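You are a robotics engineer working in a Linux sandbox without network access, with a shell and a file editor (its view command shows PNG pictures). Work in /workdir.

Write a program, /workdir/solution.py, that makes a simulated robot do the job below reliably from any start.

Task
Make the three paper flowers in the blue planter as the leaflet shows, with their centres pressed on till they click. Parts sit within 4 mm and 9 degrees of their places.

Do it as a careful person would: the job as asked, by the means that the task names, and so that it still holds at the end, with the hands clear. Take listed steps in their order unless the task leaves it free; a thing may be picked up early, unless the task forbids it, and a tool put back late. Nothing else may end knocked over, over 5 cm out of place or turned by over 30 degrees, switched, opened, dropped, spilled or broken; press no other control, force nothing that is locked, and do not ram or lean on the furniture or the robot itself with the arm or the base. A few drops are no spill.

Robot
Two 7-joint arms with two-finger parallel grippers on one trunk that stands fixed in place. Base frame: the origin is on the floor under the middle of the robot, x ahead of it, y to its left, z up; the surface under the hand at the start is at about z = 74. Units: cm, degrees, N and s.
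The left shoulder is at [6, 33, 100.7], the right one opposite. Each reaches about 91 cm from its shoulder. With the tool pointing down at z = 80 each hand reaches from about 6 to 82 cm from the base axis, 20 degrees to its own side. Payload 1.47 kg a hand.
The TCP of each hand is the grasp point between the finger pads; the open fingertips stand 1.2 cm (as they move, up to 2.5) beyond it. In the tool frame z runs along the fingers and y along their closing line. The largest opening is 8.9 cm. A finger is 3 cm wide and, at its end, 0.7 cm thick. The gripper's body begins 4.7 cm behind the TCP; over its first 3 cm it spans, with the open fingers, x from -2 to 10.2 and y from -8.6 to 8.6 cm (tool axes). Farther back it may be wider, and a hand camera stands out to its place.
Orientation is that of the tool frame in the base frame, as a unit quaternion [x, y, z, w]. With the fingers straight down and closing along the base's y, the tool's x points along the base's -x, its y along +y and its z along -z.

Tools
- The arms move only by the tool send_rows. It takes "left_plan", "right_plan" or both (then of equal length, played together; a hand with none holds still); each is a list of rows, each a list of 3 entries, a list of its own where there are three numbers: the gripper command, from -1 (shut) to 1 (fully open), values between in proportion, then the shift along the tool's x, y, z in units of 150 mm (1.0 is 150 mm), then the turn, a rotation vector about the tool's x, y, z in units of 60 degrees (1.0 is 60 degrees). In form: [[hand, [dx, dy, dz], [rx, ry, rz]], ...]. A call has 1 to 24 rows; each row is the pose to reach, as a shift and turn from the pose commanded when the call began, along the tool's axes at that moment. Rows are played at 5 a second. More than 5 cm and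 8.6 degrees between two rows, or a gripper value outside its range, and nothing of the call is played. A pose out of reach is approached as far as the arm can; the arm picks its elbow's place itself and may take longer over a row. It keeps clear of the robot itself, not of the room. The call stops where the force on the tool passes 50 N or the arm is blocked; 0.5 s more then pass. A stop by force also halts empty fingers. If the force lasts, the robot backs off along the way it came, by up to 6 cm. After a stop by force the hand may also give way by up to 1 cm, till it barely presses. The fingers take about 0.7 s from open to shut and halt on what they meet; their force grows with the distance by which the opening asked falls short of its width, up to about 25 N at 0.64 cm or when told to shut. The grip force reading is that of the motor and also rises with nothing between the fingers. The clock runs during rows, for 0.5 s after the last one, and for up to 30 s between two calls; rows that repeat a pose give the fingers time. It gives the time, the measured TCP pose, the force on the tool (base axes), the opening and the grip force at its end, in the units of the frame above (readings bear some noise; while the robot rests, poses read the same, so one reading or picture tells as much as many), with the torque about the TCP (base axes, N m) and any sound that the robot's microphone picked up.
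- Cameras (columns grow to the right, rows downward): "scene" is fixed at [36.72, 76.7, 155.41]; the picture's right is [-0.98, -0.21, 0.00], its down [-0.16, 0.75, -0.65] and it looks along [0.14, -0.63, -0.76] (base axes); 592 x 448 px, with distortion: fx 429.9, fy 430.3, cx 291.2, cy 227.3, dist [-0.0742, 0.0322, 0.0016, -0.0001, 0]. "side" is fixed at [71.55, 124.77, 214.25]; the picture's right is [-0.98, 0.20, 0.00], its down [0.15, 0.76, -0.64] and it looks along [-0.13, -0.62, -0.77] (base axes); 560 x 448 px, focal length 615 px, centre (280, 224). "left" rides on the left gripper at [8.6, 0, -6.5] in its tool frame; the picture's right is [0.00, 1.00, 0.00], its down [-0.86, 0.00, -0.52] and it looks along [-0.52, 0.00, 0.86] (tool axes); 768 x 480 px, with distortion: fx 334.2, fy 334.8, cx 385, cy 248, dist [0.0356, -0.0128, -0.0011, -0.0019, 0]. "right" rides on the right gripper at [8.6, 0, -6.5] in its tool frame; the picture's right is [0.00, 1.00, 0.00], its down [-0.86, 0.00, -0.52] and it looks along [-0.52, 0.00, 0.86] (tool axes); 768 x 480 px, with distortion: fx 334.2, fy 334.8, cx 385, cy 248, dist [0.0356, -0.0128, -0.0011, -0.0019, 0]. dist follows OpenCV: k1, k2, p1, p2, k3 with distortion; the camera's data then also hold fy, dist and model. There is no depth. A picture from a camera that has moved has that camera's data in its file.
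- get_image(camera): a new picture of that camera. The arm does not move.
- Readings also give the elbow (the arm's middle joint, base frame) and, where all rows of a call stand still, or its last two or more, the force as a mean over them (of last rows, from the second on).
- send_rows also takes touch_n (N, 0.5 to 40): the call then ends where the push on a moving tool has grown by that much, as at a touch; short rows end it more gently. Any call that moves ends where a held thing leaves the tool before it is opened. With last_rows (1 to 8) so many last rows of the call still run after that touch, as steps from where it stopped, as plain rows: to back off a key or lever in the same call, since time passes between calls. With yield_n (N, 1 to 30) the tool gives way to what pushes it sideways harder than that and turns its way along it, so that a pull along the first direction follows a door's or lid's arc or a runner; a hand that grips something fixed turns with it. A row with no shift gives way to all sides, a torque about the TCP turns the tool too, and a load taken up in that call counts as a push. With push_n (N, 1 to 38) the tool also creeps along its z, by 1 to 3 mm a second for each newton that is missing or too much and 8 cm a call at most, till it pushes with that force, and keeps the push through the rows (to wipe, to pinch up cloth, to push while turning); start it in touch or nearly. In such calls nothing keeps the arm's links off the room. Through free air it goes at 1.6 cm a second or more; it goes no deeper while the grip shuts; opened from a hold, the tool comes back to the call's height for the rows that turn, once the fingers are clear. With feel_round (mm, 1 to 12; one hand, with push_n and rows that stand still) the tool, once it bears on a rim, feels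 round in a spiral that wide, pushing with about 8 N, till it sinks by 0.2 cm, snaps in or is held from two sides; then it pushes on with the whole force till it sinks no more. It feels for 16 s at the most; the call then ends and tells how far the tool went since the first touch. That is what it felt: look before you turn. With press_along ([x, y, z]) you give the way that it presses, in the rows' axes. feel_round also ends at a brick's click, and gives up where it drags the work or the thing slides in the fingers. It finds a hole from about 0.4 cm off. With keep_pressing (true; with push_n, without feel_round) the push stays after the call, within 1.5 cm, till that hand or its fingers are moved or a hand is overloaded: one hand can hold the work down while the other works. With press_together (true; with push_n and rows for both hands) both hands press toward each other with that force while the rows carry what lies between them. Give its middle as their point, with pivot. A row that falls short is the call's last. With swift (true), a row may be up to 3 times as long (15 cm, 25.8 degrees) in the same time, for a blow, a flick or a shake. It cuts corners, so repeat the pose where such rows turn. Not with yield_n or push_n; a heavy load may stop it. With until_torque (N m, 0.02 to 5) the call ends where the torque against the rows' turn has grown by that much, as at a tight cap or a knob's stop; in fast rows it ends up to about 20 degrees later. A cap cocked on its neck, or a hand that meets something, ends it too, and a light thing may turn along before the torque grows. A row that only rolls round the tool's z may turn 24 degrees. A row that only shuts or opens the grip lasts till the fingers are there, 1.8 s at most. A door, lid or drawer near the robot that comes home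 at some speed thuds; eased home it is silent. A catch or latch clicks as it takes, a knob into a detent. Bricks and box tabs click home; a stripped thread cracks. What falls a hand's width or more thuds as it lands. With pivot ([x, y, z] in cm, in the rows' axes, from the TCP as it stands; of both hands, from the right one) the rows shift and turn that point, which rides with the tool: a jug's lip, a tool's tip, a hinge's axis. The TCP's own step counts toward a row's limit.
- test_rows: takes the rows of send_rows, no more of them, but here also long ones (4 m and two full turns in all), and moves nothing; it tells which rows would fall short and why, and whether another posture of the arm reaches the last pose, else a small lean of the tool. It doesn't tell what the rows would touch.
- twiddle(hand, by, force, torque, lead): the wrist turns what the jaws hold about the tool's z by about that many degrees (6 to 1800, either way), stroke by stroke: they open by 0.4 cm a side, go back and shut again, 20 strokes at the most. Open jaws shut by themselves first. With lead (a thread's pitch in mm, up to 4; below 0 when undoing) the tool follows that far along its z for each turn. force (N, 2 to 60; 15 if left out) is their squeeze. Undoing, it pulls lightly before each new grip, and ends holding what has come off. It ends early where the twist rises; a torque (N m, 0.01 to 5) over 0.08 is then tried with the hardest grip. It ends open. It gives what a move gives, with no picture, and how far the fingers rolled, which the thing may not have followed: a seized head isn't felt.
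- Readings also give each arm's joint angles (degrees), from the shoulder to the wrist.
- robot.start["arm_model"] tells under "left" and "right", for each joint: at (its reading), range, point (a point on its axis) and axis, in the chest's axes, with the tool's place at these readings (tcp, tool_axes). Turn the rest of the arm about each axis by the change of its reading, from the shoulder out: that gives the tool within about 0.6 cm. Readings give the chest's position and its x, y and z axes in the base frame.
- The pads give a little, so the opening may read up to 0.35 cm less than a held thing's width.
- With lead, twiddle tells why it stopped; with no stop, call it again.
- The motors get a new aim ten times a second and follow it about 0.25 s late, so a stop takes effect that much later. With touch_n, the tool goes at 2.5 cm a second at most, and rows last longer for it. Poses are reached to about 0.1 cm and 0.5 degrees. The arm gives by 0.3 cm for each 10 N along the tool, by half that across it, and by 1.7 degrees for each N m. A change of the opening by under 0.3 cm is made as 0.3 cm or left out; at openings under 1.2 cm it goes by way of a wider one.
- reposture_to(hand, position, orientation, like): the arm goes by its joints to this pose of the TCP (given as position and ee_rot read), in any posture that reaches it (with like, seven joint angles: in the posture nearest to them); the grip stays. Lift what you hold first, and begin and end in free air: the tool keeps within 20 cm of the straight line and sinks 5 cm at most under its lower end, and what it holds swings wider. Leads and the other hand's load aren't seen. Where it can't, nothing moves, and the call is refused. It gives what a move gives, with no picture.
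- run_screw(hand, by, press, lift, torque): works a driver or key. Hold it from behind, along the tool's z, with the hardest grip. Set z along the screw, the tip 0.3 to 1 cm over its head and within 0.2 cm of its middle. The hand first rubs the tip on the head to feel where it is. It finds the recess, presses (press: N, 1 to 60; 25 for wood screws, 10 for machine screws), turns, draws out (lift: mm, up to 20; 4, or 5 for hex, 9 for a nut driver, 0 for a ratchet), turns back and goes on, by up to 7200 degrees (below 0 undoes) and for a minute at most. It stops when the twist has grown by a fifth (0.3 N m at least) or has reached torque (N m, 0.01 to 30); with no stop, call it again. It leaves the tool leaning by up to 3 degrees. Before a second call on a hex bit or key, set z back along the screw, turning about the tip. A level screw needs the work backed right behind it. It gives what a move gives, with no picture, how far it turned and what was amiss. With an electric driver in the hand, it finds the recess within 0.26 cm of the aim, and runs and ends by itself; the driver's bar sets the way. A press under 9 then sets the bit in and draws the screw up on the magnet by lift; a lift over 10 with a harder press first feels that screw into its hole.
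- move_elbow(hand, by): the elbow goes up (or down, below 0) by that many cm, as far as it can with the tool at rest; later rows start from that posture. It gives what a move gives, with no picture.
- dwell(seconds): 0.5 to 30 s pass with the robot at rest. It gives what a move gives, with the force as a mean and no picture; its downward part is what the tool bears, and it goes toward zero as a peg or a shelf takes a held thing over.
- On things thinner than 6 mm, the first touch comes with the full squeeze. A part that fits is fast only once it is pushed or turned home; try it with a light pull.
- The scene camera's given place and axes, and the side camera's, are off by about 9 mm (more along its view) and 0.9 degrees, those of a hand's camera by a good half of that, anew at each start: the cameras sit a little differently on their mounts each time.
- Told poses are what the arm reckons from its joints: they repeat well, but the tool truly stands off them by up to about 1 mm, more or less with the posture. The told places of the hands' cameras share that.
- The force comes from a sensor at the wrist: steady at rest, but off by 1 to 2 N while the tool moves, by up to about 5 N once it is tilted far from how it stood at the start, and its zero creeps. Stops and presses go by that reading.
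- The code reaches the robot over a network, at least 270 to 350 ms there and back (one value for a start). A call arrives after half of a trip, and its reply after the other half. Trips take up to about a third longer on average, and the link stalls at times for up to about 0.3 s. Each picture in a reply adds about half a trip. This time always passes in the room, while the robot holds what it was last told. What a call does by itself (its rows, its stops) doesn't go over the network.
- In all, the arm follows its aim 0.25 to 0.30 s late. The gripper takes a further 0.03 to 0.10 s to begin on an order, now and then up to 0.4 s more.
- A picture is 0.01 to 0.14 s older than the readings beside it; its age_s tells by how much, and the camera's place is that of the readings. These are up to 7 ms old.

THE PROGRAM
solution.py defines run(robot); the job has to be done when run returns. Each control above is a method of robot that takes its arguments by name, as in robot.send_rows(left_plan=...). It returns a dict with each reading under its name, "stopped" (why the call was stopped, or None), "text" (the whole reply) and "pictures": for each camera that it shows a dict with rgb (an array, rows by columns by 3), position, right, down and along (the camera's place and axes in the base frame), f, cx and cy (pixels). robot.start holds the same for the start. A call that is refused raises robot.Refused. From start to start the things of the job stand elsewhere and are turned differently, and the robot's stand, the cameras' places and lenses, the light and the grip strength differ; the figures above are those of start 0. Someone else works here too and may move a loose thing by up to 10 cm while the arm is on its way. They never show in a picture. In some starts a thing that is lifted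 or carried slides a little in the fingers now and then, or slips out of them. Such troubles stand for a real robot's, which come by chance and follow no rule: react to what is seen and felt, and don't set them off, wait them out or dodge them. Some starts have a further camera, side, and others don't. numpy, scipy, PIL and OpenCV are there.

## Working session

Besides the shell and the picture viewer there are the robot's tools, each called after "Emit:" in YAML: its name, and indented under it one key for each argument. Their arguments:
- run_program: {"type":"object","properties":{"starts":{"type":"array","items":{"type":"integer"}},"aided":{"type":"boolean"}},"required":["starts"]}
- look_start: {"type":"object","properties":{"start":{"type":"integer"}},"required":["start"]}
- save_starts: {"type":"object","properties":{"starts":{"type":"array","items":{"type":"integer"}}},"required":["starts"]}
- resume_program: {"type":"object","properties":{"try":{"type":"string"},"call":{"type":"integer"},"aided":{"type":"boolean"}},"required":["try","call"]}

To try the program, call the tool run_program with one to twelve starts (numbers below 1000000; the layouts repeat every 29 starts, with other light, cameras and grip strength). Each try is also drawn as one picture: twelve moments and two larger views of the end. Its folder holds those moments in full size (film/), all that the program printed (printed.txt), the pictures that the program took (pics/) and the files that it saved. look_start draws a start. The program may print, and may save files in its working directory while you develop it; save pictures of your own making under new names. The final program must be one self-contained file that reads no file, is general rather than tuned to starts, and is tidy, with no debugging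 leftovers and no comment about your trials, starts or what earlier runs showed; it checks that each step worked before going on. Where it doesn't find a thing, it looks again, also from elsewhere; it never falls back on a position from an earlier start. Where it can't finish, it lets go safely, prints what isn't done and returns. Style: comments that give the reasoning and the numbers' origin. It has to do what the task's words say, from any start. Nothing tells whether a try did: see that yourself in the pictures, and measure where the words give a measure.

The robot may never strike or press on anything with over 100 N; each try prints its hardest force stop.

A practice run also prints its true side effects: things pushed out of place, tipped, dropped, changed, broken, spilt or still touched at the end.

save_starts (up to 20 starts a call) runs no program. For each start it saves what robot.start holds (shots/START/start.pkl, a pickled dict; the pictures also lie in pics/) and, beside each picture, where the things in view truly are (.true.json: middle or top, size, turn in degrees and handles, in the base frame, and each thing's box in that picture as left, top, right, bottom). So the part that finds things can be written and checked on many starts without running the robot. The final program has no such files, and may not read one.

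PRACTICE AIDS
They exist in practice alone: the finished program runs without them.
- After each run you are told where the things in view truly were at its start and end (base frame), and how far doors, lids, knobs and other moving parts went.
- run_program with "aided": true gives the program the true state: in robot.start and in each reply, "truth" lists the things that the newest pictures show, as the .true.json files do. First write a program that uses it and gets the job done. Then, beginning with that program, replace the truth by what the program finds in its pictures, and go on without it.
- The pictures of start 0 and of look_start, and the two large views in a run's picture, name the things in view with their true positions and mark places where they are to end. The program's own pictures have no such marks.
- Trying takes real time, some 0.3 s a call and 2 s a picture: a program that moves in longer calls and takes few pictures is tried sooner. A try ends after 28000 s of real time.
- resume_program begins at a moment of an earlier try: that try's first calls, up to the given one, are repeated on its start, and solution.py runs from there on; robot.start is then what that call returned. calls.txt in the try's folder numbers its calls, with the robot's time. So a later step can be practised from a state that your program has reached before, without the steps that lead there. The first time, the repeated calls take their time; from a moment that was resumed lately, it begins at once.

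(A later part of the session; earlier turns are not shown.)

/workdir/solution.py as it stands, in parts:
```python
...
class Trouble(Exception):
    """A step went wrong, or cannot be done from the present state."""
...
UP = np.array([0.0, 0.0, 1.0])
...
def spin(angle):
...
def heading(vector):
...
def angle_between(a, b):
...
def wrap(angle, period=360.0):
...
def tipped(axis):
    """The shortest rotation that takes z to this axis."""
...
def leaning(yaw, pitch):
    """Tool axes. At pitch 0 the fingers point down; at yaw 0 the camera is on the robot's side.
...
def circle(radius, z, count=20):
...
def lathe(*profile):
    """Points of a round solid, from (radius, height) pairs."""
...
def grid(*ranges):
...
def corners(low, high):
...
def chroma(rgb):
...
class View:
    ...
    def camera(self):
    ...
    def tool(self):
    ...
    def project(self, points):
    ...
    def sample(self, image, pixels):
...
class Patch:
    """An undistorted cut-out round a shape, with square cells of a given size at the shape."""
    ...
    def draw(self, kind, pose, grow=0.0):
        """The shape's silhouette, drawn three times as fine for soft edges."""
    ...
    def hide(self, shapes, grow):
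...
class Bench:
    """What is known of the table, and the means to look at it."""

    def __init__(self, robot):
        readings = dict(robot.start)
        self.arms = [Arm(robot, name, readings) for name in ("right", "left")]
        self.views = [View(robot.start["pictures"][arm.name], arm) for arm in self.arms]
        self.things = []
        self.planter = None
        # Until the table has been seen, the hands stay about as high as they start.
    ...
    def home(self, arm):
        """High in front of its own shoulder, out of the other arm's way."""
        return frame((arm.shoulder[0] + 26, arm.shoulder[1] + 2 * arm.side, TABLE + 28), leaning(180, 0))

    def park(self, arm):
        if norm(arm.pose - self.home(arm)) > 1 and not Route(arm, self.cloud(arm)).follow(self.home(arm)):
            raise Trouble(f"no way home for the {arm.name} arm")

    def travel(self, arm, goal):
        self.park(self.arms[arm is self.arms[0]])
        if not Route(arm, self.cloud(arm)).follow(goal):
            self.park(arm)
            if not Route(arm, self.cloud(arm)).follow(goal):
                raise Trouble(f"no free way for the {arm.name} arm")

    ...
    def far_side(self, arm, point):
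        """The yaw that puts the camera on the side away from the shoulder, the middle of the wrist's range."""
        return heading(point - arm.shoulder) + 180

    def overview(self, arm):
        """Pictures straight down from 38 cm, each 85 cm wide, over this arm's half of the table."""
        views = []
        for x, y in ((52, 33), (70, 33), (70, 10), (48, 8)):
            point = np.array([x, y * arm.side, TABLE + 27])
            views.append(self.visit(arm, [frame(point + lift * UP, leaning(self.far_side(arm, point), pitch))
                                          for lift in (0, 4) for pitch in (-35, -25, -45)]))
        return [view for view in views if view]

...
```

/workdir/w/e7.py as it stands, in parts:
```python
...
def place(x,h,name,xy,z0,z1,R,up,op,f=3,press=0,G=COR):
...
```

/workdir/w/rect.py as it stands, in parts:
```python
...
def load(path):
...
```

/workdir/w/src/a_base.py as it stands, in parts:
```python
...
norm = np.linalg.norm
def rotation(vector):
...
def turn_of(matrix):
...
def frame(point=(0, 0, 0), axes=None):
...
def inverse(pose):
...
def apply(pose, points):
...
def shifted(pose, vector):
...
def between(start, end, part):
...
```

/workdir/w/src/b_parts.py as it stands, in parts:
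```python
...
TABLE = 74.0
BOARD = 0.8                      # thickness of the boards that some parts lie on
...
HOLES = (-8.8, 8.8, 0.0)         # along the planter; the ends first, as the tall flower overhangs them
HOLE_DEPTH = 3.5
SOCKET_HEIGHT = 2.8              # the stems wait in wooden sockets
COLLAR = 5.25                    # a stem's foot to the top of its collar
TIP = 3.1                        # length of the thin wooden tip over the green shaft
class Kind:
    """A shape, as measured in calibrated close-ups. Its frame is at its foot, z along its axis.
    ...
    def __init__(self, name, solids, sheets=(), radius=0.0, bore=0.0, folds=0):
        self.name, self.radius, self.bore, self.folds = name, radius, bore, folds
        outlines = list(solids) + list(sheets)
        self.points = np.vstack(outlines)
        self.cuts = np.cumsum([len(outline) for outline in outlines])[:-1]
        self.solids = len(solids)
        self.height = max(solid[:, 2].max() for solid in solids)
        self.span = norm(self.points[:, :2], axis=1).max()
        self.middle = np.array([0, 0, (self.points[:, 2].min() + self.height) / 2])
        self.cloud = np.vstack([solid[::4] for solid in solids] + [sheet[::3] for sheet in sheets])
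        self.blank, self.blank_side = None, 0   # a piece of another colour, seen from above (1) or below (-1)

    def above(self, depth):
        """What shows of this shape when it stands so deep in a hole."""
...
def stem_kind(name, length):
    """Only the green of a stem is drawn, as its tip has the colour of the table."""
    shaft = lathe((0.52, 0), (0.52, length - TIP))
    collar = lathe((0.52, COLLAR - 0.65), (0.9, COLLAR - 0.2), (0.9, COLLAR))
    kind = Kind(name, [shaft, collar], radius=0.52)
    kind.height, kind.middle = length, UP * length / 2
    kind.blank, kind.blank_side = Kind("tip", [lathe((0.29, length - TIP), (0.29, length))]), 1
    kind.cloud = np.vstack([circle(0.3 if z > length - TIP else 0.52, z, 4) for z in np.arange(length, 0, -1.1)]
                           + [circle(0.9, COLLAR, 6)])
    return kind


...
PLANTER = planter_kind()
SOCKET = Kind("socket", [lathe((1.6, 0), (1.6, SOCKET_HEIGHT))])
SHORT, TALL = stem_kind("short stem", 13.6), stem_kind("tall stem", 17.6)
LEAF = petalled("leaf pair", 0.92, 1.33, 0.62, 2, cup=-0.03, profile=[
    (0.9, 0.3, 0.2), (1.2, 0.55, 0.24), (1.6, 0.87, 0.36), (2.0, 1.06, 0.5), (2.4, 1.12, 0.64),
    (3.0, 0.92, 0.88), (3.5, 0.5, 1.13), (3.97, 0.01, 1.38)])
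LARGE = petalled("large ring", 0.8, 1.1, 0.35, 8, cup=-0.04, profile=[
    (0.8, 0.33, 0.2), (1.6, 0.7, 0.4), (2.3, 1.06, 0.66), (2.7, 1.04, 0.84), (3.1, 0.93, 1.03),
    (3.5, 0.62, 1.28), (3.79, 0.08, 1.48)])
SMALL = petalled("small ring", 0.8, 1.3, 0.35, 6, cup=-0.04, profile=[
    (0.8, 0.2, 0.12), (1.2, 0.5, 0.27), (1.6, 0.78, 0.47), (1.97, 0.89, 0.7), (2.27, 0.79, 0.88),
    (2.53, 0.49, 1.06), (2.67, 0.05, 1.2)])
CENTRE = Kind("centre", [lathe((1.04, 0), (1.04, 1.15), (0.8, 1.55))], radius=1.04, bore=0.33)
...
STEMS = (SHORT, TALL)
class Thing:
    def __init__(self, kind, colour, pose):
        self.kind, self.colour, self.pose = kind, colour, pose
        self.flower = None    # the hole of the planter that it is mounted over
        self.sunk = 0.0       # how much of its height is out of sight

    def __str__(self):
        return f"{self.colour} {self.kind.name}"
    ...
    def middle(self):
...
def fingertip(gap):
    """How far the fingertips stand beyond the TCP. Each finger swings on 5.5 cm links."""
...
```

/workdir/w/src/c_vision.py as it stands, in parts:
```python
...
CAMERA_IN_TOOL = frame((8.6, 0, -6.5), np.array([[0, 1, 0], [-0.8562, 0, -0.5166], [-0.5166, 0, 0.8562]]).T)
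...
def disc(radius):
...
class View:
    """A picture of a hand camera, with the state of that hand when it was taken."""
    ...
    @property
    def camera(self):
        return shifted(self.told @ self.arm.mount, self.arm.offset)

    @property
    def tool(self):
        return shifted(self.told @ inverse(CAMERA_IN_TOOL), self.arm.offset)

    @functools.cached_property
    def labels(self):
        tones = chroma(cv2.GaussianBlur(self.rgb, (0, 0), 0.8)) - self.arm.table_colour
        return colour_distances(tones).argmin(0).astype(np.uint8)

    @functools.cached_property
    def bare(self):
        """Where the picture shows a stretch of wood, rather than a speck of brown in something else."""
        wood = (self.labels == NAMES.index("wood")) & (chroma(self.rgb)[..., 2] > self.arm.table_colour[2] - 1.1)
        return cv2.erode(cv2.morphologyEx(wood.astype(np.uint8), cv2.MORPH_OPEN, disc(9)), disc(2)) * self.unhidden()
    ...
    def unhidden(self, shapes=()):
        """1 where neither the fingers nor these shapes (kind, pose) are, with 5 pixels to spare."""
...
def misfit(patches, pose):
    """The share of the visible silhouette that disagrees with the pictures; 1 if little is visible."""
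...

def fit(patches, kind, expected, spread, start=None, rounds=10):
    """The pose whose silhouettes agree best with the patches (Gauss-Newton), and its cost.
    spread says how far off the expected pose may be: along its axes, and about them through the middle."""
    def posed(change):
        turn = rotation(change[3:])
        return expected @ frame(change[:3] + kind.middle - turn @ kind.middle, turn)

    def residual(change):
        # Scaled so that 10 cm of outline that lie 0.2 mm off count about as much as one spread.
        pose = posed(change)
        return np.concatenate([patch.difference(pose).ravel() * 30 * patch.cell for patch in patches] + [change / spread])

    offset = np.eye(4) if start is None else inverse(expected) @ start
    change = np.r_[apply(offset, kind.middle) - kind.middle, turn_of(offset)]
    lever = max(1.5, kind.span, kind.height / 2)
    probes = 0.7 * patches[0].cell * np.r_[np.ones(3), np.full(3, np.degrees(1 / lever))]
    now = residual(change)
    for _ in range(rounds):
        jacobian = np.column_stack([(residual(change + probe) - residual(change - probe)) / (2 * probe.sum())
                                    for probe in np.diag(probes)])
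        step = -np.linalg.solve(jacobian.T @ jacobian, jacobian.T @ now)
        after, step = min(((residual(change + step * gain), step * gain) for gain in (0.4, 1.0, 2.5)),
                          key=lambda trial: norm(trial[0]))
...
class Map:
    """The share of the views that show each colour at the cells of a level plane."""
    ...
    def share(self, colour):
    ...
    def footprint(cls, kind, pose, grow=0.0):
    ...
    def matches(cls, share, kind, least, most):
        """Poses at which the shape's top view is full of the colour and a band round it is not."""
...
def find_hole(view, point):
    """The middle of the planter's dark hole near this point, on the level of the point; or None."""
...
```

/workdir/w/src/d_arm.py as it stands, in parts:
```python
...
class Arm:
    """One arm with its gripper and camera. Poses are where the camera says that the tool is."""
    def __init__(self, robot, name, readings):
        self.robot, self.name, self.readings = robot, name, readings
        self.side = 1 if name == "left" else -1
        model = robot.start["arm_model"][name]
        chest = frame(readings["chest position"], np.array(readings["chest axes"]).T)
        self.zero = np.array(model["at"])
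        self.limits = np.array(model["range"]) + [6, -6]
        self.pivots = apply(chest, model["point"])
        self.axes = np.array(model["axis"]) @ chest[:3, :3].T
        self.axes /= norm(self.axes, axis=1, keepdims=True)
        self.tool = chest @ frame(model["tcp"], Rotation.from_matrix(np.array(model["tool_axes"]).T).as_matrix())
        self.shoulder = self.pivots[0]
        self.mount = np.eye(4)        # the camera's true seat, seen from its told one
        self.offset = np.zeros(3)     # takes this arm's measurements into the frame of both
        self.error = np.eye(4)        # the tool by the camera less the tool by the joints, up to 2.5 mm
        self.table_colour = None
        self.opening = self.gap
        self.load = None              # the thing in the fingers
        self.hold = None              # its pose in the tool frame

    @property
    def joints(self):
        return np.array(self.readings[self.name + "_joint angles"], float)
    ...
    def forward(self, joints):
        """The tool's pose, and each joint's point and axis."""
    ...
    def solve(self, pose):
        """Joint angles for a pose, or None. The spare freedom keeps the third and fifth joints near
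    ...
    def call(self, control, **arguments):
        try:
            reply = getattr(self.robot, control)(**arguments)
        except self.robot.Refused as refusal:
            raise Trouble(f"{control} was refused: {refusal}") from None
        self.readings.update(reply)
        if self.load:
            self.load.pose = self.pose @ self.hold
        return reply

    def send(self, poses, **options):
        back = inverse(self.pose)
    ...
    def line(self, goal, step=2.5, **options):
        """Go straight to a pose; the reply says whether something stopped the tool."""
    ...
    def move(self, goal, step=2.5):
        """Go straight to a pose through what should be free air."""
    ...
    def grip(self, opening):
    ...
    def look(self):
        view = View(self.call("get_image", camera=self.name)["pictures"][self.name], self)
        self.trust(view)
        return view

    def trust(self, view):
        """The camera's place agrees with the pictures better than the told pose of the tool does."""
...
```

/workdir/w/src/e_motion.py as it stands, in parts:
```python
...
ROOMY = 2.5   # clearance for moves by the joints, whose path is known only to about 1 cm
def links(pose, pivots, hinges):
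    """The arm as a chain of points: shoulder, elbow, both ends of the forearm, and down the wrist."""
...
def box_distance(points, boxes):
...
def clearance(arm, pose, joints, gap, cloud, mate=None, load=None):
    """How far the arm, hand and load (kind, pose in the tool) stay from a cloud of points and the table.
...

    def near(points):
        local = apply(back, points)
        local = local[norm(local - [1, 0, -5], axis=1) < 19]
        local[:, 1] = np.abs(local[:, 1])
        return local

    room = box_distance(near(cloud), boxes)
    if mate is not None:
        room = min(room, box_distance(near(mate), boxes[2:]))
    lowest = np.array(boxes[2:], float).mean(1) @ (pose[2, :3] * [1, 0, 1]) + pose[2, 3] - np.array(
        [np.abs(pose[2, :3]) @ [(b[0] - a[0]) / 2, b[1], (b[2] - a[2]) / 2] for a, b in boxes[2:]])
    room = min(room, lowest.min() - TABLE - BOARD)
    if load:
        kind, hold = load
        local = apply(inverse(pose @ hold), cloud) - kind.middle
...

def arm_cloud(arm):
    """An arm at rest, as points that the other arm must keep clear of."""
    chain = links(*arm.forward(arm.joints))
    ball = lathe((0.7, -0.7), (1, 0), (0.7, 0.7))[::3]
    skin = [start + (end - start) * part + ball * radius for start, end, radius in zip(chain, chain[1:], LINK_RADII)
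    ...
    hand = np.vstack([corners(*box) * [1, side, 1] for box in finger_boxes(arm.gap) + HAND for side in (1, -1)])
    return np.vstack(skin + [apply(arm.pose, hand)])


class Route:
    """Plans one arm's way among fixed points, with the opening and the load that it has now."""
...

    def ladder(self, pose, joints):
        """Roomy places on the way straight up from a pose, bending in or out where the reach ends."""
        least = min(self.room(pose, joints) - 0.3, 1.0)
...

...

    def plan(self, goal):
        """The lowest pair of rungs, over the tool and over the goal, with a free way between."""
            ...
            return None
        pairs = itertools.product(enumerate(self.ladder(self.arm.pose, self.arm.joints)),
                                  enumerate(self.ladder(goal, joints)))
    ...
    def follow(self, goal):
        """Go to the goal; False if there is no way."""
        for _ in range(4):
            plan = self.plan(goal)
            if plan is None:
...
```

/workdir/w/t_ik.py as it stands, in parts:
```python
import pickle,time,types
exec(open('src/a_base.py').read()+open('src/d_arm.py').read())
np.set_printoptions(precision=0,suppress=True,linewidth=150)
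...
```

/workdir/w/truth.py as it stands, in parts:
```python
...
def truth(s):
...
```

```bash
cd /workdir/runs/011_start3; cat printed.txt | cut -c1-220 | head -130; ls; cat calls.txt | head -20
```

```text
table right [42.03, -10.07, 76.96] F [0.3, -0.6, 1.6] T [0.02, 0.13, 0.1] gap 1.77 0.0 t 11.1
[ 41.988 -10.068  77.117]
   truth tall stem [71.1, 23.5, 83.6] 90.0 0 [74.8, 92.4]
  e [ 0.089 -0.082 -0.05 ]
down: G z 13.190028807729348
     [] []
shut left [70.71, 23.7, 88.6] F [-0.1, 0.2, 0.3] T [-0.03, 0.02, -0.01] gap 1.08 22.1 t 33.6
     [] []
lift left [70.72, 23.69, 93.61] F [-0.3, 0.2, 0.1] T [-0.02, -0.03, -0.01] gap 1.08 21.8 t 35.6
   truth tall stem [53.6, 4.5, 88.5] 80.0 0 [79.7, 97.3]
  e [ 0.043 -0.083 -0.031]
placed left [53.08, 4.6, 92.35] F [-0.3, 0.3, 0.3] T [0.0, -0.02, 0.0] gap 1.08 22.3 t 46.2
    stopped in row 7 (le [] []
   truth tall stem [53.5, 4.4, 87.3] 80.0 0 [78.5, 96.1]
     [] []
   truth tall stem [53.4, 4.5, 84.0] 81.0 1 [75.2, 92.8]
   truth tall stem [53.4, 4.5, 84.0] 81.0 1 [75.2, 92.8]
   truth leaf pair [51.5, -44.2, 74.7] -24.0 0 [74.0, 75.3]
  e [-0.051 -0.01   0.171]
down: G z 0.2824742487841121
     [] []
shut right [51.19, -44.47, 76.9] F [0.2, -0.8, 1.8] T [-0.02, 0.13, 0.12] gap 1.88 21.5 t 67.6
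     [] []
lift right [51.17, -44.41, 81.88] F [0.3, -0.7, 1.5] T [-0.02, 0.11, 0.1] gap 1.88 21.6 t 69.8
   truth leaf pair [53.3, 4.4, 94.5] -51.0 1 [93.8, 95.3]
  e [-0.004 -0.091  0.225]
placed right [53.02, 4.67, 83.39] F [0.9, -0.6, 1.6] T [0.01, 0.13, 0.07] gap 1.88 21.2 t 90.7
    stopped in row 22 (r [] []
   truth leaf pair [53.4, 4.7, 81.2] -51.0 1 [80.5, 81.9]
     [] []
   truth leaf pair [53.5, 4.6, 81.2] -50.0 0 [80.5, 81.8]
   truth large petal ring [71.1, 34.5, 75.5] 90.0 0 [74.8, 76.3]
  e [ 0.002 -0.124  0.016]
down: G z 0.5228661980211626
    stopped in row 7 (le [] []
shut left [70.69, 34.64, 78.09] F [-0.4, 0.5, 0.3] T [-0.04, -0.03, -0.03] gap 1.6 18.3 t 116.5
     [] []
lift left [70.7, 34.61, 82.89] F [-0.5, 0.2, 0.1] T [-0.02, -0.06, -0.01] gap 1.6 18.5 t 118.5
   truth large petal ring [53.3, 4.5, 94.5] 94.0 0 [93.7, 95.3]
  e [ 0.01  -0.168 -0.039]
placed left [53.08, 4.56, 92.95] F [-0.3, 0.5, 0.7] T [-0.05, -0.02, -0.04] gap 1.6 18.0 t 130.3
    stopped in row 16 (l [] []
   truth large petal ring [53.4, 4.5, 90.4] 94.0 0 [89.7, 91.2]
     [] []
   truth large petal ring [53.4, 4.5, 90.4] 94.0 0 [89.7, 91.2]
   truth small petal ring [45.8, -26.7, 75.4] -13.0 0 [74.8, 76.1]
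  e [-0.046 -0.043  0.178]
down: G z 0.9748542600211749
    stopped in row 7 (ri [] []
shut right [45.49, -26.75, 78.46] F [0.6, -0.3, 1.1] T [-0.03, 0.11, 0.07] gap 1.56 16.5 t 155.7
     [] []
lift right [45.52, -26.7, 82.85] F [0.3, -0.5, 1.2] T [0.01, 0.1, 0.09] gap 1.56 15.8 t 157.8
   truth small petal ring [53.4, 4.5, 94.2] -30.0 0 [93.5, 94.9]
  e [-0.036 -0.021  0.17 ]
placed right [53.05, 4.47, 94.39] F [0.6, 0.0, 1.4] T [-0.02, 0.1, 0.04] gap 1.52 16.0 t 169.6
    stopped in row 12 (r [] []
   truth small petal ring [53.4, 4.5, 91.5] -26.0 1 [90.8, 92.3]
     [] []
   truth small petal ring [53.5, 4.5, 91.5] -26.0 0 [90.9, 92.2]
   truth flower centre [69.9, 7.6, 74.8] -130.0 0 [74.0, 75.5]
  e [ 0.017 -0.039  0.144]
down: G z 1.810677316021156
     ['the right wrist leant on something, up to 25 N'] ['the right wrist leant on something, up to 25 N']
shut right [70.33, 7.42, 78.39] F [0.0, -0.9, 1.4] T [0.01, 0.08, 0.1] gap 1.52 0.1 t 186.4
     ['the right wrist leant on something, up to 24 N'] ['the right wrist leant on something, up to 24 N']
lift right [68.9, 7.57, 80.5] F [0.1, -0.7, 1.4] T [0.01, 0.08, 0.1] gap 1.52 0.2 t 188.2
   truth flower centre [60.5, -1.1, 74.8] 42.0 0 [74.0, 75.5]
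  e [-0.036  0.004  0.151]
LOST
touch right [53.43, 4.51, 95.11] F [-0.2, -0.4, 0.2] T [0.04, -0.05, 0.0] gap 0.0 22.4 t 202.7
    stopped in row 15 (r [] []
push right [53.5, 4.48, 95.05] F [-0.4, -0.4, 4.6] T [0.04, -0.06, 0.0] gap 0.0 21.8 t 205.3
     [] []
push right [53.53, 4.65, 94.94] F [-0.3, -0.4, 9.7] T [0.07, -0.07, 0.0] gap 0.0 22.3 t 207.8
     [] []
push right [53.64, 4.72, 94.84] F [0.0, -0.1, 14.7] T [0.02, -0.05, 0.0] gap 0.0 21.9 t 210.3
     [] []
push right [53.65, 4.74, 94.77] F [0.1, -0.6, 19.1] T [0.05, -0.09, 0.01] gap 0.0 21.9 t 212.8
     [] []
push right [53.74, 4.93, 94.68] F [-1.2, -0.4, 27.5] T [0.03, 0.0, 0.0] gap 0.0 21.8 t 215.4
     [] []
push right [53.86, 5.01, 94.65] F [-2.9, -2.0, 35.8] T [0.02, 0.0, 0.0] gap 0.0 22.2 t 218.0
     [] []
   truth flower centre [60.5, -1.1, 74.8] 42.0 0 [74.0, 75.5]
flower planter [53.5, 4.5, 76.3] -90.0 0 [74.0, 78.7]
tall stem [53.6, 4.5, 84.0] 81.0 0 [75.2, 92.8]
leaf pair [53.5, 4.6, 81.2] -49.0 0 [80.5, 81.9]
large petal ring [53.6, 4.6, 90.4] 91.0 0 [89.7, 91.2]
small petal ring [53.6, 4.6, 91.5] -32.0 0 [90.9, 92.2]
calls.txt
film
film.png
log.pkl
pics
printed.txt
solution.py
1 0.2 s get_image
2 4.9 s reposture_to
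3 6.7 s send_rows
4 8.7 s send_rows
5 11.1 s send_rows
6 11.6 s get_image
7 13.8 s send_rows
8 18.3 s reposture_to
9 22.4 s reposture_to
10 24.1 s send_rows
11 25.6 s send_rows
12 26.0 s get_image
13 27.4 s send_rows
14 31.3 s send_rows
15 33.6 s send_rows
16 35.6 s send_rows
17 37.1 s send_rows
18 39.5 s reposture_to
19 41.3 s send_rows
20 41.7 s get_image
```

```bash
cd /workdir/w; cp -r src src_bak1; python - <<'EOF'
import re
def sub(f,a,b,n=1):
    s=open(f).read(); assert a in s,(f,a); open(f,'w').write(s.replace(a,b,n))
# fit: changes are made in a given frame
sub('src/c_vision.py','''def fit(patches, kind, expected, spread, start=None, rounds=10):
    """The pose whose silhouettes agree best with the patches (Gauss-Newton), and its cost.
    spread says how far off the expected pose may be: along its axes, and about them through the middle."""
    def posed(change):
        turn = rotation(change[3:])
        return expected @ frame(change[:3] + kind.middle - turn @ kind.middle, turn)
''','''def fit(patches, kind, expected, spread, start=None, joint=None, rounds=10):
    """The pose whose silhouettes agree best with the patches (Gauss-Newton), and its cost. spread says how
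    far off the expected pose may be, along and about the axes of joint: the shape's middle, unless given."""
    joint = expected @ frame(kind.middle) if joint is None else joint
    rest = inverse(joint) @ expected

    def posed(change):
        return joint @ frame(change[:3], rotation(change[3:])) @ rest
''')
sub('src/c_vision.py','''    offset = np.eye(4) if start is None else inverse(expected) @ start
    change = np.r_[apply(offset, kind.middle) - kind.middle, turn_of(offset)]
''','''    offset = np.eye(4) if start is None else inverse(joint) @ start @ inverse(rest)
    change = np.r_[offset[:3, 3], turn_of(offset)]
''')
sub('src/c_vision.py','''    @functools.cached_property
    def labels(self):''','''    def imagined(self, tool):
        """The same camera with the tool at another pose, to tell what it would have in sight there."""
        view = copy.copy(self)
        view.told = shifted(tool, -self.arm.offset) @ CAMERA_IN_TOOL
        view.gap, view.load, view.hold = self.arm.gap, self.arm.load, self.arm.hold
        return view

    @functools.cached_property
    def labels(self):''')
sub('src/d_arm.py','''        self.hold = None              # its pose in the tool frame
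''','''        self.hold = None              # its pose in the tool frame
        self.clicked = False          # whether a snap has been heard since this was last reset
        self.view = View(robot.start["pictures"][name], self)   # the newest picture
''')
sub('src/d_arm.py','''        view = View(self.call("get_image", camera=self.name)["pictures"][self.name], self)
        self.trust(view)
        return view
''','''        self.view = View(self.call("get_image", camera=self.name)["pictures"][self.name], self)
        self.trust(self.view)
        return self.view
''')
sub('src/d_arm.py','''        self.readings.update(reply)
        if self.load:
            self.load.pose = self.pose @ self.hold
        return reply
''','''        self.readings.update(reply)
        self.clicked |= "snap" in str(reply.get("heard"))
        if self.load:
            self.load.pose = self.pose @ self.hold
        return reply
''')
sub('src/e_motion.py','''    if mate is not None:
        room = min(room, box_distance(near(mate), boxes[2:]))''','''    if mate is not None:   # it is centred between the fingers, so less room will do
        room = min(room, box_distance(near(mate), boxes[2:]) + 0.7)''')
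sub('src/e_motion.py','''def arm_cloud(arm):
    """An arm at rest, as points that the other arm must keep clear of."""
    chain = links(*arm.forward(arm.joints))
''','''def arm_cloud(arm, joints):
    """An arm at rest, as points that the other arm must keep clear of."""
    pose, *hinges = arm.forward(joints)
    chain = links(pose, *hinges)
''')
sub('src/e_motion.py','''[apply(arm.pose, hand)])''','''[apply(pose, hand)])''')
sub('src/e_motion.py','''    def plan(self, goal):''','''    def straight(self, goal):
        """Whether a nearby pose can be reached on a straight line, in the posture that the arm has."""
        start, joints = self.arm.pose, self.arm.joints
        way = inverse(start) @ goal
        length, turn = norm(way[:3, 3]), norm(turn_of(way))
        if length > 22 or turn > 35:
            return False
        least = min(self.room(start, joints) - 0.3, 1.0)
        for part in np.linspace(0, 1, int(length / 1.5 + turn / 8) + 2)[1:]:
            pose, before = between(start, goal, part), joints
            joints = self.arm.solve(pose)
            if joints is None or np.abs(joints - before).max() > 30 or self.room(pose, joints) < least:
                return False
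        return True

    def plan(self, goal):''')
sub('src/e_motion.py','''        for _ in range(4):
            plan = self.plan(goal)''','''        if self.straight(goal):
            self.arm.move(goal)
            return True
        for _ in range(4):
            plan = self.plan(goal)''')
sub('src/b_parts.py','''        self.sunk = 0.0       # how much of its height is out of sight
''','''        self.sunk = 0.0       # how much of its height is out of sight
        self.failed = []      # closing directions with which it could not be taken
''')
EOF
grep -n "heard" -r /workdir/runs/012_start3/printed.txt | head -5; python - <<'EOF'
import pickle
R=pickle.load(open('/workdir/runs/013_start0/rec.pkl','rb'))
for n,kw,r in R['log'][:3]: print(n, r if isinstance(r,str) else {k:(v if k not in('truth','text','pictures') else '..') for k,v in r.items()})
print(R['log'][-1][2] if isinstance(R['log'][-1][2],str) else R['log'][-1][2].get('truth',[None])[0])
EOF
cat /workdir/runs/012_start3/printed.txt | cut -c1-200 | tail -32
```

```text
25:     ['heard: snap'] ['heard']
reposture_to {'stopped': None, 'text': '..', 'clock': 3.8, 'left_position': [32.0, 35.01, 102.04], 'left_ee_rot': [1.0, 0.001, 0.002, 0.001], 'left_force': [0.1, 0.0, 0.2], 'left_torque': [0.01, 0.01, -0.01], 'left_finger_gap': 8.89, 'left_grasp_force': 0.1, 'left_joint angles': [-4.2, -44.2, -0.2, 144.8, -0.1, 79.3, -4.2], 'left_elbow': [-10.62, 31.8, 125.39], 'right_position': [38.42, -7.54, 106.13], 'right_ee_rot': [0.0, 1.0, 0.0, -0.001], 'right_force': [0.0, 0.3, -0.1], 'right_torque': [-0.04, 0.01, 0.0], 'right_finger_gap': 8.89, 'right_grasp_force': 0.0, 'right_joint angles': [42.8, -13.0, -4.2, 115.1, -1.0, 78.0, -141.1], 'right_elbow': [5.19, -34.29, 130.39], 'chest position': [-0.0, -0.01, 100.7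], 'chest axes': [[1.0, 0.0, 0.0], [0.0, 1.0, 0.0], [0.0, 0.0, 1.0]], 'truth': '..', 'pictures': '..'}
reposture_to {'stopped': None, 'text': '..', 'clock': 7.7, 'left_position': [32.0, 35.01, 102.04], 'left_ee_rot': [1.0, 0.001, 0.001, 0.001], 'left_force': [0.0, -0.1, 0.2], 'left_torque': [0.03, -0.01, -0.01], 'left_finger_gap': 8.89, 'left_grasp_force': 0.1, 'left_joint angles': [-4.2, -44.2, -0.2, 144.8, -0.1, 79.3, -4.3], 'left_elbow': [-10.62, 31.8, 125.39], 'right_position': [51.96, -33.02, 100.99], 'right_ee_rot': [0.953, 0.0, 0.302, -0.001], 'right_force': [1.0, 0.1, -0.3], 'right_torque': [-0.01, 0.11, -0.01], 'right_finger_gap': 8.89, 'right_grasp_force': 0.0, 'right_joint angles': [-0.8, -24.1, 0.8, 148.2, 1.0, 20.8, -0.8], 'right_elbow': [-1.19, -32.78, 129.6], 'chest position': [-0.0, -0.01, 100.7], 'chest axes': [[1.0, 0.0, 0.0], [0.0, 1.0, 0.0], [0.0, 0.0, 1.0]], 'truth': '..', 'pictures': '..'}
get_image {'stopped': None, 'text': '..', 'taken': '', 'truth': '..', 'pictures': '..'}
{'name': 'flower planter', 'centre': [56.9, 13.2, 76.3], 'size': [24.0, 5.4, 4.7], 'yaw': -81.0, 'tilt': 0, 'foot_top_z': [74.0, 78.7]}
placed right [53.6, 4.59, 95.18] F [0.2, -1.0, 2.1] T [0.02, 0.08, 0.1] gap 2.07 15.4 t 200.7
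    stopped in row 8 (ri [] []
   truth flower centre [53.5, 4.6, 93.0] -44.0 1 [92.2, 93.8]
     [] []
   truth flower centre [53.5, 4.5, 93.0] -44.0 0 [92.3, 93.8]
touch right [53.54, 4.61, 96.19] F [-0.5, -0.2, 0.7] T [0.02, -0.08, 0.0] gap 0.0 22.6 t 212.5
    stopped in row 12 (r [] []
push right [53.54, 4.6, 96.16] F [-0.1, -0.2, 4.2] T [0.0, 0.0, 0.0] gap 0.0 21.9 t 215.1
     [] []
   truth flower centre [53.5, 4.5, 93.0] -44.0 0 [92.2, 93.8]
push right [53.61, 4.66, 96.12] F [-0.1, -0.4, 9.8] T [0.03, -0.03, -0.01] gap 0.0 22.0 t 218.1
     [] []
   truth flower centre [53.6, 4.6, 93.0] -44.0 0 [92.2, 93.8]
push right [53.7, 4.76, 96.01] F [-0.1, -0.3, 14.7] T [0.0, -0.05, 0.0] gap 0.0 22.1 t 221.2
     ['heard: snap'] ['heard']
   truth flower centre [53.7, 4.7, 92.9] -44.0 1 [92.1, 93.7]
push right [53.79, 4.77, 95.97] F [0.1, -0.4, 20.5] T [0.02, -0.03, 0.0] gap 0.0 21.8 t 224.3
     [] []
   truth flower centre [53.8, 4.7, 92.9] -44.0 1 [92.1, 93.7]
push right [53.89, 4.9, 95.97] F [0.2, -0.3, 28.1] T [0.03, -0.04, 0.0] gap 0.0 21.9 t 227.4
     [] []
   truth flower centre [53.9, 4.9, 92.9] -44.0 2 [92.0, 93.7]
push right [54.07, 5.05, 95.95] F [0.2, -0.1, 35.8] T [0.02, -0.07, -0.01] gap 0.0 22.1 t 230.5
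     [] []
   truth flower centre [54.1, 5.0, 92.8] -44.0 3 [92.0, 93.7]
   truth flower centre [53.6, 4.6, 92.9] -45.0 0 [92.1, 93.7]
flower planter [53.5, 4.5, 76.3] -90.0 0 [74.0, 78.7]
tall stem [53.6, 4.6, 84.0] 81.0 0 [75.2, 92.8]
leaf pair [53.5, 4.6, 81.2] -50.0 0 [80.5, 81.9]
large petal ring [53.6, 4.6, 90.4] 95.0 0 [89.7, 91.2]
small petal ring [53.6, 4.6, 91.5] -26.0 0 [90.9, 92.2]
flower centre [53.6, 4.6, 92.9] -45.0 0 [92.1, 93.7]
```

```bash
cd /workdir/w; cat > src/f_bench.py <<'EOF'
# ---------------------------------------------------------------- the table and what is on it

KIT = {(SHORT, "green"): 2, (TALL, "green"): 1, (LEAF, "green"): 3, (LARGE, "pink"): 2, (LARGE, "purple"): 1,
       (SMALL, "white"): 2, (SMALL, "orange"): 1, (CENTRE, "yellow"): 3}

# How far a thing may be from where it is expected: along its x, y, z, and about them.
ROUGH = np.array([1, 1, 1, 25, 25, 25.0])
LOOSE = np.array([0.5, 0.5, 0.3, 5, 5, 10.0])
STANDING = np.array([0.5, 0.5, 0.05, 0.5, 0.5, 1.0])
LEVEL = np.array([0.7, 0.7, 0.5, 0.1, 0.1, 10.0])
MISFIT = 0.3   # right poses leave a tenth or so of the silhouette unexplained, wrong ones over a third


def aimed(point, axes, sight):
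    """The tool pose with these axes that has a point at this place in its camera's frame."""
    return frame(point - axes @ apply(CAMERA_IN_TOOL, sight), axes)


class Bench:
    """What is known of the table, and the means to look at it."""

    def __init__(self, robot):
        readings = dict(robot.start)
        self.arms = [Arm(robot, name, readings) for name in ("right", "left")]
        self.planter = Thing(PLANTER, "blue", np.eye(4))
        self.things = []
        # Until the table has been seen, the hands stay higher than a stem in its socket.
        self.room = grid(np.arange(48, 100, 3.0), np.arange(-70, 70, 3.0), [TABLE + 19]).reshape(-1, 3)

    def other(self, arm):
        return self.arms[arm is self.arms[0]]

    def home(self, arm):
        """High in front of its own shoulder, out of the other arm's way."""
        return frame((arm.shoulder[0] + 26, arm.shoulder[1] + 2 * arm.side, TABLE + 28), leaning(180, 0))

    def cloud(self, arm, without=(), parked=True):
        """Everything that this arm must not touch, with the other arm at home or where it is now."""
        other = self.other(arm)
        return np.vstack([self.room, arm_cloud(other, other.solve(self.home(other)) if parked else other.joints)]
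                         + [thing.cloud for thing in self.things if thing is not arm.load and thing not in without])

    def park(self, arm):
        if norm(arm.pose - self.home(arm)) > 1:
            if not Route(arm, self.cloud(arm, parked=False)).follow(self.home(arm)):
                raise Trouble(f"no way home for the {arm.name} arm")

    def reach(self, arm, goal):
        """Bring an arm to a pose, by way of its home if need be; False if there is no way."""
        self.park(self.other(arm))
        route = Route(arm, self.cloud(arm))
        if route.follow(goal):
            return True
        home = self.home(arm)
        if route.plan(goal, (home, arm.solve(home))) is None:
            return False
        self.park(arm)
        return route.follow(goal)

    def travel(self, arm, goal):
        if not self.reach(arm, goal):
            raise Trouble(f"no free way for the {arm.name} arm")

    def visit(self, arm, choices):
        """For each list of poses, take a picture from the first one that the arm can get to."""
        route, views = Route(arm, self.cloud(arm)), []
        for poses in choices:
            if any(route.roomy(pose, ROOMY) and self.reach(arm, pose) for pose in poses):
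                views.append(arm.look())
        return views

    def far_side(self, arm, point):
        """The yaw that puts the camera on the side away from the shoulder, the middle of the wrist's range."""
        return heading(point - arm.shoulder) + 180

    def overview(self, arm, shift=0):
        """Pictures straight down from 38 cm, each 85 cm wide, over this arm's half of the table."""
        points = [np.array([x + shift, (y + shift) * arm.side, TABLE + 27])
                  for x, y in ((46, 30), (54, 46), (70, 38), (72, 14), (48, 8))]
        return self.visit(arm, [[frame(point + lift * UP, leaning(self.far_side(arm, point), pitch))
                                 for lift in (0, 4) for pitch in (-35, -25, -45)] for point in points])

    def circle_planter(self, arm):
        """Seven pictures of the planter's holes, with the hand turned in as different ways as it can be."""
        route, top = Route(arm, self.cloud(arm)), self.hole(0)
        poses = []
        for turn, pitch in itertools.product(range(-135, 136, 15), (-55, -30, -5)):
            axes = leaning(self.far_side(arm, top) + turn, pitch)
            choices = (aimed(top, axes, (0, -0.2 * distance, distance)) for distance in (27, 31, 35, 39))
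            poses += [(turn, pose) for pose in itertools.islice((p for p in choices if route.roomy(p, ROOMY)), 1)]
        chosen = poses[:1]
        while len(chosen) < min(7, len(poses)):
            chosen.append(max(poses, key=lambda new: min(norm(new[1][:3, :3] - old[:3, :3]) for _, old in chosen)))
        return self.visit(arm, [[pose] for _, pose in sorted(chosen, key=lambda choice: choice[0])])

    def stereo(self, arm, thing, axes):
        """Pictures of a thing from two sides, with the hand turned as it will be for the work.
        They are taken from 17 cm if there is room, where the least of it is hidden."""
        route, marks = Route(arm, self.cloud(arm)), apply(thing.pose, thing.kind.marks)
        options = []
        for distance in (17, 20, 24, 29):
            for sight in circle(0.38 * distance, distance, 12):
                pose = aimed(marks.mean(0), axes, sight)
                view = arm.view.imagined(pose)
                shown = view.sample(view.unhidden(self.hiders(thing, view)), view.project(marks)[None]).mean()
                if shown > 0.5 and route.roomy(pose, 1.3):
                    options.append((shown - 0.02 * distance, sight / distance, pose))
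            if sum(shown > 0.9 - 0.02 * distance for shown, *_ in options) > 4:
                break
        pairs = [(a[0] + b[0] + min(norm(a[1] - b[1]), 0.7), a[2], b[2])
                 for a, b in itertools.combinations(options, 2) if norm(a[1] - b[1]) > 0.3]
        if not pairs:
            raise Trouble(f"no place from which the {arm.name} arm can look at the {thing}")
        views = []
        for pose in sorted(max(pairs, key=lambda pair: pair[0])[1:], key=lambda pose: norm(pose - arm.pose)):
            self.travel(arm, pose)
            views.append(arm.look())
        return views

    def hole(self, along):
        return apply(self.planter.pose, (along, 0, PLANTER.height))

    def measure_table_colour(self, arm, views):
        points = grid(np.arange(30, 75.0), np.arange(-45, 45.0), [TABLE])[:, :, 0]
        tones = np.vstack([chroma(view.sample(view.rgb, view.project(points)))
                           [view.sample(view.unhidden(), view.project(points)) > 0] for view in views])
        middle = np.median(tones, axis=0)
        table = (norm(tones[:, :2] - middle[:2], axis=1) < 0.15) & (np.abs(tones[:, 2] - middle[2] + 0.2) < 0.4)
        arm.table_colour = np.median(tones[table], axis=0) * np.float32([1, 1, 1, 0])

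    def calibrate(self, arm, views):
        """Bundle adjustment of the camera's seat and the planter's place on the holes seen from all round."""
        for _ in range(2):   # the second pass finds the holes that the first, rough seat missed
            found = [(view, along, find_hole(view, self.hole(along))) for view in views for along in HOLES]
            found = [(view, along, view.project(point)) for view, along, point in found if point is not None]
            if len(found) < 10:
                return False
            before = self.planter.pose

            def residual(values):
                arm.mount = frame(values[:3], rotation(values[3:6]))
                arm.offset = UP * values[6]
                self.planter.pose = before @ frame((*values[7:9], 0)) @ spin(values[9])
                misses = [view.project(self.hole(along)) - pixel for view, along, pixel in found]
                return np.concatenate([*misses, values[:6] * 0.4])   # the seat is off by some 6 mm and 0.6 degrees

            result = least_squares(residual, np.zeros(10), loss="soft_l1", f_scale=0.5)
            misses = residual(result.x)[:-6]
        arm.trust(arm.look())
        return np.percentile(np.abs(misses), 85) < 0.8

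    def hiders(self, thing, view):
        """The shapes (kind, pose) that may stand before a thing in a view, or be mistaken for it."""
        if thing is view.load:
            return []
        return [(other.shape, view.tool @ view.hold if other is view.load else other.pose)
                for other in self.things if other is not thing
                and (other is view.load or other.colour == thing.colour or other.top > thing.top + 0.4)]

    def patches(self, thing, views, margin=0.6, cell=0.06):
        return [Patch(view, thing.shape, thing.colour, thing.pose, self.hiders(thing, view), margin, cell)
                for view in views]

    def best_patches(self, thing, views, count=4, **options):
        """The cut-outs of the views that show the thing wholly and from near."""
        views = [view for view in views if np.all(np.abs(view.project(thing.middle) - view.centre) < view.size / 2)]
        patches = self.patches(thing, views, **options)
        worth = []
        for patch in patches:
            drawn = patch.draw(thing.pose)
            seen = (patch.seen * patch.weight * cv2.dilate(drawn, disc(0.6 / patch.cell))).sum()
            shown = min((drawn * patch.weight).sum(), 1.3 * seen) / (drawn.sum() + 1)
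            worth.append(shown ** 3 / norm(patch.view.camera[:3, 3] - thing.middle) * (shown > 0.4))
        return [patches[i] for i in np.argsort(worth)[::-1][:count] if worth[i] > 0]

    def make_out(self, thing, views):
        """Find how a roughly placed part lies: flat, askew on some edge, on its side or upside down."""
        kind = thing.kind
        patches = self.best_patches(thing, views, margin=1.6, cell=0.1)
        if len(patches) < 2:
            return False
        middle = frame(thing.middle) @ spin(heading(thing.pose[:, 0]))
        turns = [(0, 0, 0), (180, 0, 0)]
        if kind is CENTRE:   # its outline tells too little of a tilt, so it is only tried in the ways it can rest
            ways = [(turn, LEVEL) for turn in turns]
            ways += [(turn_of(spin(yaw)[:3, :3] @ rotation([90, 0, 0])), LEVEL * [1, 1, 1, 1, 1, 3]) for yaw in range(0, 360, 60)]
        else:
            turns += [(25, 0, 0), (-25, 0, 0), (0, 25, 0), (0, -25, 0)] + [(90, 0, 0), (-90, 0, 0)] * (kind is LEAF)
            ways = [(turn, ROUGH) for turn in turns]
        fits = [fit(patches, kind, middle @ frame(axes=rotation(turn)) @ frame(-kind.middle), spread, joint=middle)
                for turn, spread in ways]
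        # Most parts stand upright, so another way of lying has to fit clearly better.
        thing.pose = min(fits, key=lambda found: found[1] * (1 if found[0][2, 2] > 0.7 else 1.15))[0]
        return self.locate(thing, [patch.view for patch in patches])

    def refine(self, thing, views, spread, joint=None):
        """Fit a thing to these views; if it is not there, leave it as it was and return False."""
        before = thing.pose
        for margin, cell in ((1.5, 0.12), (0.6, 0.06)):
            patches = self.patches(thing, views, margin, cell)
            thing.pose = fit(patches, thing.kind, before, spread, thing.pose, joint)[0]
        thing.misfit = misfit(patches, thing.pose)
        if thing.misfit > MISFIT:
            thing.pose = before
        return thing.misfit <= MISFIT

    def locate(self, thing, views):
        """Refine the pose of a part that rests on the table."""
        spread = LEVEL if thing.kind is CENTRE else STANDING if thing.sunk else LOOSE
        return self.refine(thing, views, spread, frame(thing.middle))

    def find_planter(self, views):
        top = PLANTER.above(PLANTER.height)
        for pose in Map.matches(Map(views, TABLE + PLANTER.height).share("blue"), top, 0.3, 1):
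            self.planter.pose = pose
            return True
        return False

    def shapes(self):
        return [(thing.shape, thing.pose) for thing in self.things if all(thing is not arm.load for arm in self.arms)]

    def find_stems(self, views):
        """Standing stems are the thin columns that are green at every height."""
        green = np.mean([Map(views, TABLE + z, self.shapes()).share("green") for z in (4.5, 6.5, 8.5, 10.5)], axis=0)
        for pose in Map.matches(green, Kind("shaft", [circle(0.45, 0)]), 0.4, 5):
            stem = Thing(TALL, "green", shifted(pose, UP * BOARD))
            stem.sunk = SOCKET_HEIGHT
            patches = self.best_patches(stem, views, 5, margin=1.0, cell=0.1)
            if len(patches) < 2:
                continue
            fits = []
            for kind in STEMS:
                for patch in patches:
                    patch.shape = kind.above(stem.sunk)
                fits.append((*fit(patches, kind, stem.pose, STANDING), kind))
            stem.pose, _, stem.kind = min(fits, key=lambda found: found[1])
            if self.missing(stem.kind, "green") and self.locate(stem, [patch.view for patch in patches]):
                self.things += [stem, Thing(SOCKET, "wood", frame(stem.pose[:3, 3]))]

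    def missing(self, kind, colour):
        return KIT[kind, colour] - sum(thing.kind is kind and thing.colour == colour for thing in self.things)

    def find_parts(self, views):
        """Add the parts that these views show and that are not yet known."""
        if any(self.missing(kind, "green") for kind in STEMS):
            self.find_stems(views)
        level = Map(views, TABLE + 1.2, self.shapes())
        bare = Map.bare(views, TABLE + BOARD / 2)
        for kind, colour in KIT:
            if kind in STEMS or not self.missing(kind, colour):
                continue
            for pose in Map.matches(level.share(colour), kind, 0.25, self.missing(kind, colour) + 3):
                # A part lies on wood, unlike the flowers printed on the leaflet.
                around = np.abs(norm(Map.XY - pose[:2, 3], axis=-1) - kind.span - 1.5) < 1
                thing = Thing(kind, colour, shifted(pose, UP * BOARD / 2))
                if self.missing(kind, colour) and bare[around].mean() > 0.5 and self.make_out(thing, views):
                    self.things.append(thing)

    def map_room(self, views):
        """Carve away the space through which some view saw the table. What remains, and is no part
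        of the job, is furniture or wall: the leaflet, the tin, the basket, and whatever they hide."""
        levels = np.arange(0.5, 30, 2.5)
        solid = np.array([~Map.bare(views, TABLE + z) for z in levels])
        for thing in self.things:
            solid[0] &= ~Map.footprint(thing.kind, thing.pose, 3.0 if thing is self.planter else 1.5)
        solid[0] = ndimage.binary_opening(solid[0], disc(1.5 / Map.CELL)) & (Map.XY[..., 0] > 33)
        solid[0] = ndimage.binary_closing(np.pad(solid[0], 9, "edge"), disc(2 / Map.CELL))[9:-9, 9:-9]
        columns = np.cumprod(solid, axis=0)[:, ::5, ::5] > 0
        columns = np.concatenate([columns[:1], columns, *[columns[-1:]] * 12])   # walls go on upwards
        skin = columns & ~ndimage.binary_erosion(columns, border_value=1)
        layer, i, j = np.nonzero(skin)
        self.room = np.column_stack([Map.XY[::5, ::5][i, j], TABLE + levels[0] + 2.5 * layer])

    def survey(self):
        """Look over the table, calibrate both cameras, and find the parts and the furniture."""
        views = {arm: [arm.view] + self.overview(arm) for arm in self.arms}
        for arm in self.arms:
            self.measure_table_colour(arm, views[arm])
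        for arm in self.arms[::-1]:
            for attempt in range(3):
                if self.find_planter(views[arm]):
                    views[arm] += self.circle_planter(arm)
                    if self.calibrate(arm, views[arm]):
                        break
                views[arm] = self.overview(arm, 3 * attempt - 3)
            else:
                raise Trouble(f"the {arm.name} camera does not show the planter's holes")
        self.things = [self.planter]
        views = sum(views.values(), [])
        self.find_parts(views)
        for arm in self.arms:
            if any(self.missing(*part) for part in KIT):
                views += self.overview(arm, 5)
                self.find_parts(views)
        self.map_room(views)

    def search(self, kind, colour):
        """Look over the table for a part whose place is not known, from somewhere else each time."""
        views = []
        for shift, arm in itertools.product((0, 5, -5), self.arms[::-1] if kind in (*STEMS, LARGE) else self.arms):
            if not self.missing(kind, colour):
                return
            views += self.overview(arm, shift)
            self.find_parts(views)


EOF
cat > src/g_grasp.py <<'EOF'
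# ---------------------------------------------------------------- grasps

# The leaflet's steps, each with the parts for the holes in the order of HOLES.
STEPS = [[(SHORT, "green"), (SHORT, "green"), (TALL, "green")], [(LEAF, "green")] * 3,
         [(LARGE, "pink"), (LARGE, "pink"), (LARGE, "purple")],
         [(SMALL, "white"), (SMALL, "white"), (SMALL, "orange")], [(CENTRE, "yellow")] * 3]
# In the leaflet the leaves point 35 degrees left of the planter's length, and one petal of each ring along it.
YAW = {LEAF: 35.0}
# Where the hubs come to rest, over the top of the green shaft.
STACK = {LARGE: 0.0, SMALL: 1.15, CENTRE: 2.5}
# The pads' corners go this far over a hub's foot: as low as the petals let them.
PINCH = {LEAF: 0.35, LARGE: 0.5, SMALL: 0.65, CENTRE: 0.35}
STEM_GRIP = 4.4          # below the tip, so that the pads bear on the shaft
PITCHES = (-55, 25)      # on the table, beyond these the hand's back or its camera would touch
SNUG = 0.9               # the least clearance for slow, straight moves
ASKEW = 10.0             # a part tilted by more is laid flat before it is mounted


def opening_for(kind):
    """Petals rise outwards, so the fingers get deepest on a ring if they only just pass its hub."""
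    return 2 * kind.radius + (0.55 if kind in (LARGE, SMALL) else 1.9 if kind in STEMS else 1.1)


def waist(kind):
    """The point of a part's axis that is held."""
    return UP * (kind.height - STEM_GRIP if kind in STEMS else 0.8)


def grasp_pose(thing, yaw, pitch):
    """A standing stem is held with the middle of the pads, all else with their lowest corners."""
    kind, axes = thing.kind, leaning(yaw, pitch)
    point = apply(thing.pose, waist(kind))
    if kind in STEMS and thing.tilt < 45:
        return frame(point - axes @ (0, 0, 0.6), axes)
    floor = max(apply(thing.pose, kind.points)[:, 2].min(), TABLE)
    point[2] = max(point[2] - 0.8 + PINCH.get(kind, 0), floor + 0.35)
    return frame(point - axes @ (1.3 * np.clip(pitch / 20, -1, 1), 0, 2.5), axes)


def squared(kind, hold):
    """A part's pose in the tool once the jaws have centred it and set its axis square to them."""
    axis = hold[:3, 2]
    about = np.cross(axis, axis * [1, 0, 1])
    axes = rotation(about / (norm(about) + 1e-9) * angle_between(axis, axis * [1, 0, 1])) @ hold[:3, :3]
    return frame(apply(hold, waist(kind)) * [1, 0, 1] - axes @ waist(kind), axes)


def lean(hold):
    """The pitch of the hand at which the part in it is upright."""
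    return -np.degrees(np.arctan2(hold[0, 2], -hold[2, 2]))


def resting_pitch(kind, hold):
    """The pitch at which to set a part down: upright if the hand can turn that far, else on its side."""
    for rest in (0, 90, -90):
        pitch = wrap(lean(hold) + rest)
        if PITCHES[0] - 15 < pitch < PITCHES[1] + 15 and (rest == 0 or kind not in (LARGE, SMALL)):
            return np.clip(pitch, *PITCHES), rest
    return None, 180


def awkwardness(thing, pose, pitch):
    """How badly a grasp suits the part's shape; None if it cannot work."""
    kind, closing = thing.kind, pose[:3, 1] @ thing.pose[:3, :3]
    skew = np.degrees(np.arcsin(min(abs(closing[2]), 1)))
    off_blades = abs(wrap(heading(closing), 180))
    if skew > 20 or (kind is LEAF and off_blades < 48):
        return None
    cost = skew / 6 + 3 * sum(abs(wrap(heading(pose[:3, 1]) - failed, 180)) < 25 for failed in thing.failed)
    if kind is LEAF:
        cost += ((90 - off_blades) / 30) ** 2
    if kind is SMALL:   # between two petals the fingers get deeper
        cost += 1 - abs(wrap(heading(closing), 60)) / 30
    best = -22 if kind in STEMS else -37 * (thing.tilt < 45)
    return cost + abs((lean(inverse(pose) @ thing.pose) if thing.tilt < 45 else pitch / 3) - best) / 12


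class Planner(Bench):
    """Chooses the arm and the hand's turn for taking a part and for putting it in its place."""

    def flower(self, along):
        """What is mounted over a hole, from the stem up."""
        return sorted((thing for thing in self.things if thing.flower == along), key=lambda thing: thing.pose[2, 3])

    def seat(self, kind, along):
        """The pose of a part in the finished flower, if the stem stands upright."""
        stem = STEPS[0][HOLES.index(along)][0]
        height = 0 if kind in STEMS else COLLAR if kind is LEAF else stem.height - TIP + STACK[kind]
        return self.planter.pose @ frame((along, 0, PLANTER.height - HOLE_DEPTH + height)) @ spin(YAW.get(kind, 0))

    def way_in(self, kind, along):
        """How far a part goes down from where it enters to its seat."""
        stem = STEPS[0][HOLES.index(along)][0]
        return HOLE_DEPTH if kind in STEMS else self.seat(stem, along)[2, 3] + stem.height - self.seat(kind, along)[2, 3]

    def strain(self, arm, poses, gap, cloud, mate=None, load=None):
        """The cost of working at these poses, which grows as room, reach and the wrist's turn run out."""
        room = np.inf
        for pose in poses:
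            joints = arm.solve(pose)
            if joints is None:
                return np.inf
            room = min(room, clearance(arm, pose, joints, gap, cloud, mate, load))
            if room < SNUG:
                return np.inf
        return 1.5 * max(0, 3 - room) + (joints[6] / 110) ** 2 + max(0, 45 - joints[3]) / 20

    def berths(self, arm, thing, hold, along):
        """The ways (cost, the part's pose) in which an arm can put the part that it holds so on its seat."""
        kind, mates = thing.kind, [mate for mate in self.flower(along) if mate is not thing]
        cloud = self.cloud(arm, [thing, *mates] + [self.planter] * (kind in STEMS))
        mate = np.vstack([mate.cloud for mate in mates] + [self.planter.cloud])
        for turn in np.arange(0, 360, 360 / (kind.folds or 18)):
            seat = self.seat(kind, along) @ spin(turn)
            poses = [shifted(seat, UP * rise) @ inverse(hold) for rise in np.linspace(0, self.way_in(kind, along) + 3, 3)]
            cost = self.strain(arm, poses, opening_for(kind), cloud, mate, (kind, hold))
            if cost < np.inf:
                yield cost, seat

    def grasps(self, thing, arms=None, extra=()):
        """The feasible grasps (cost, arm, yaw, pitch), cheapest first. extra are further things to keep clear of."""
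        kind, found = thing.kind, []
        pitches = (-55, -45, -30, 0, 15, 25) if thing.tilt > 45 else (-30, -20, -8) if kind in STEMS else (-55, -46, -38, -25, -8, 15)
        mates = self.flower(thing.flower) if thing.flower is not None else [thing]
        mate = np.vstack([mate.cloud for mate in mates])
        for arm in arms or self.arms:
            cloud = np.vstack([self.cloud(arm, mates)] + [other.cloud for other in extra])
            for yaw, pitch in itertools.product(range(0, 360, 15), pitches):
                pose = grasp_pose(thing, yaw, pitch)
                cost = awkwardness(thing, pose, pitch)
                if cost is not None:
                    cost += self.strain(arm, [pose, shifted(pose, 6 * UP)], opening_for(kind), cloud, mate)
                    found += [(cost, arm, yaw, pitch)] * bool(cost < np.inf)
        return sorted(found, key=lambda grasp: grasp[0])

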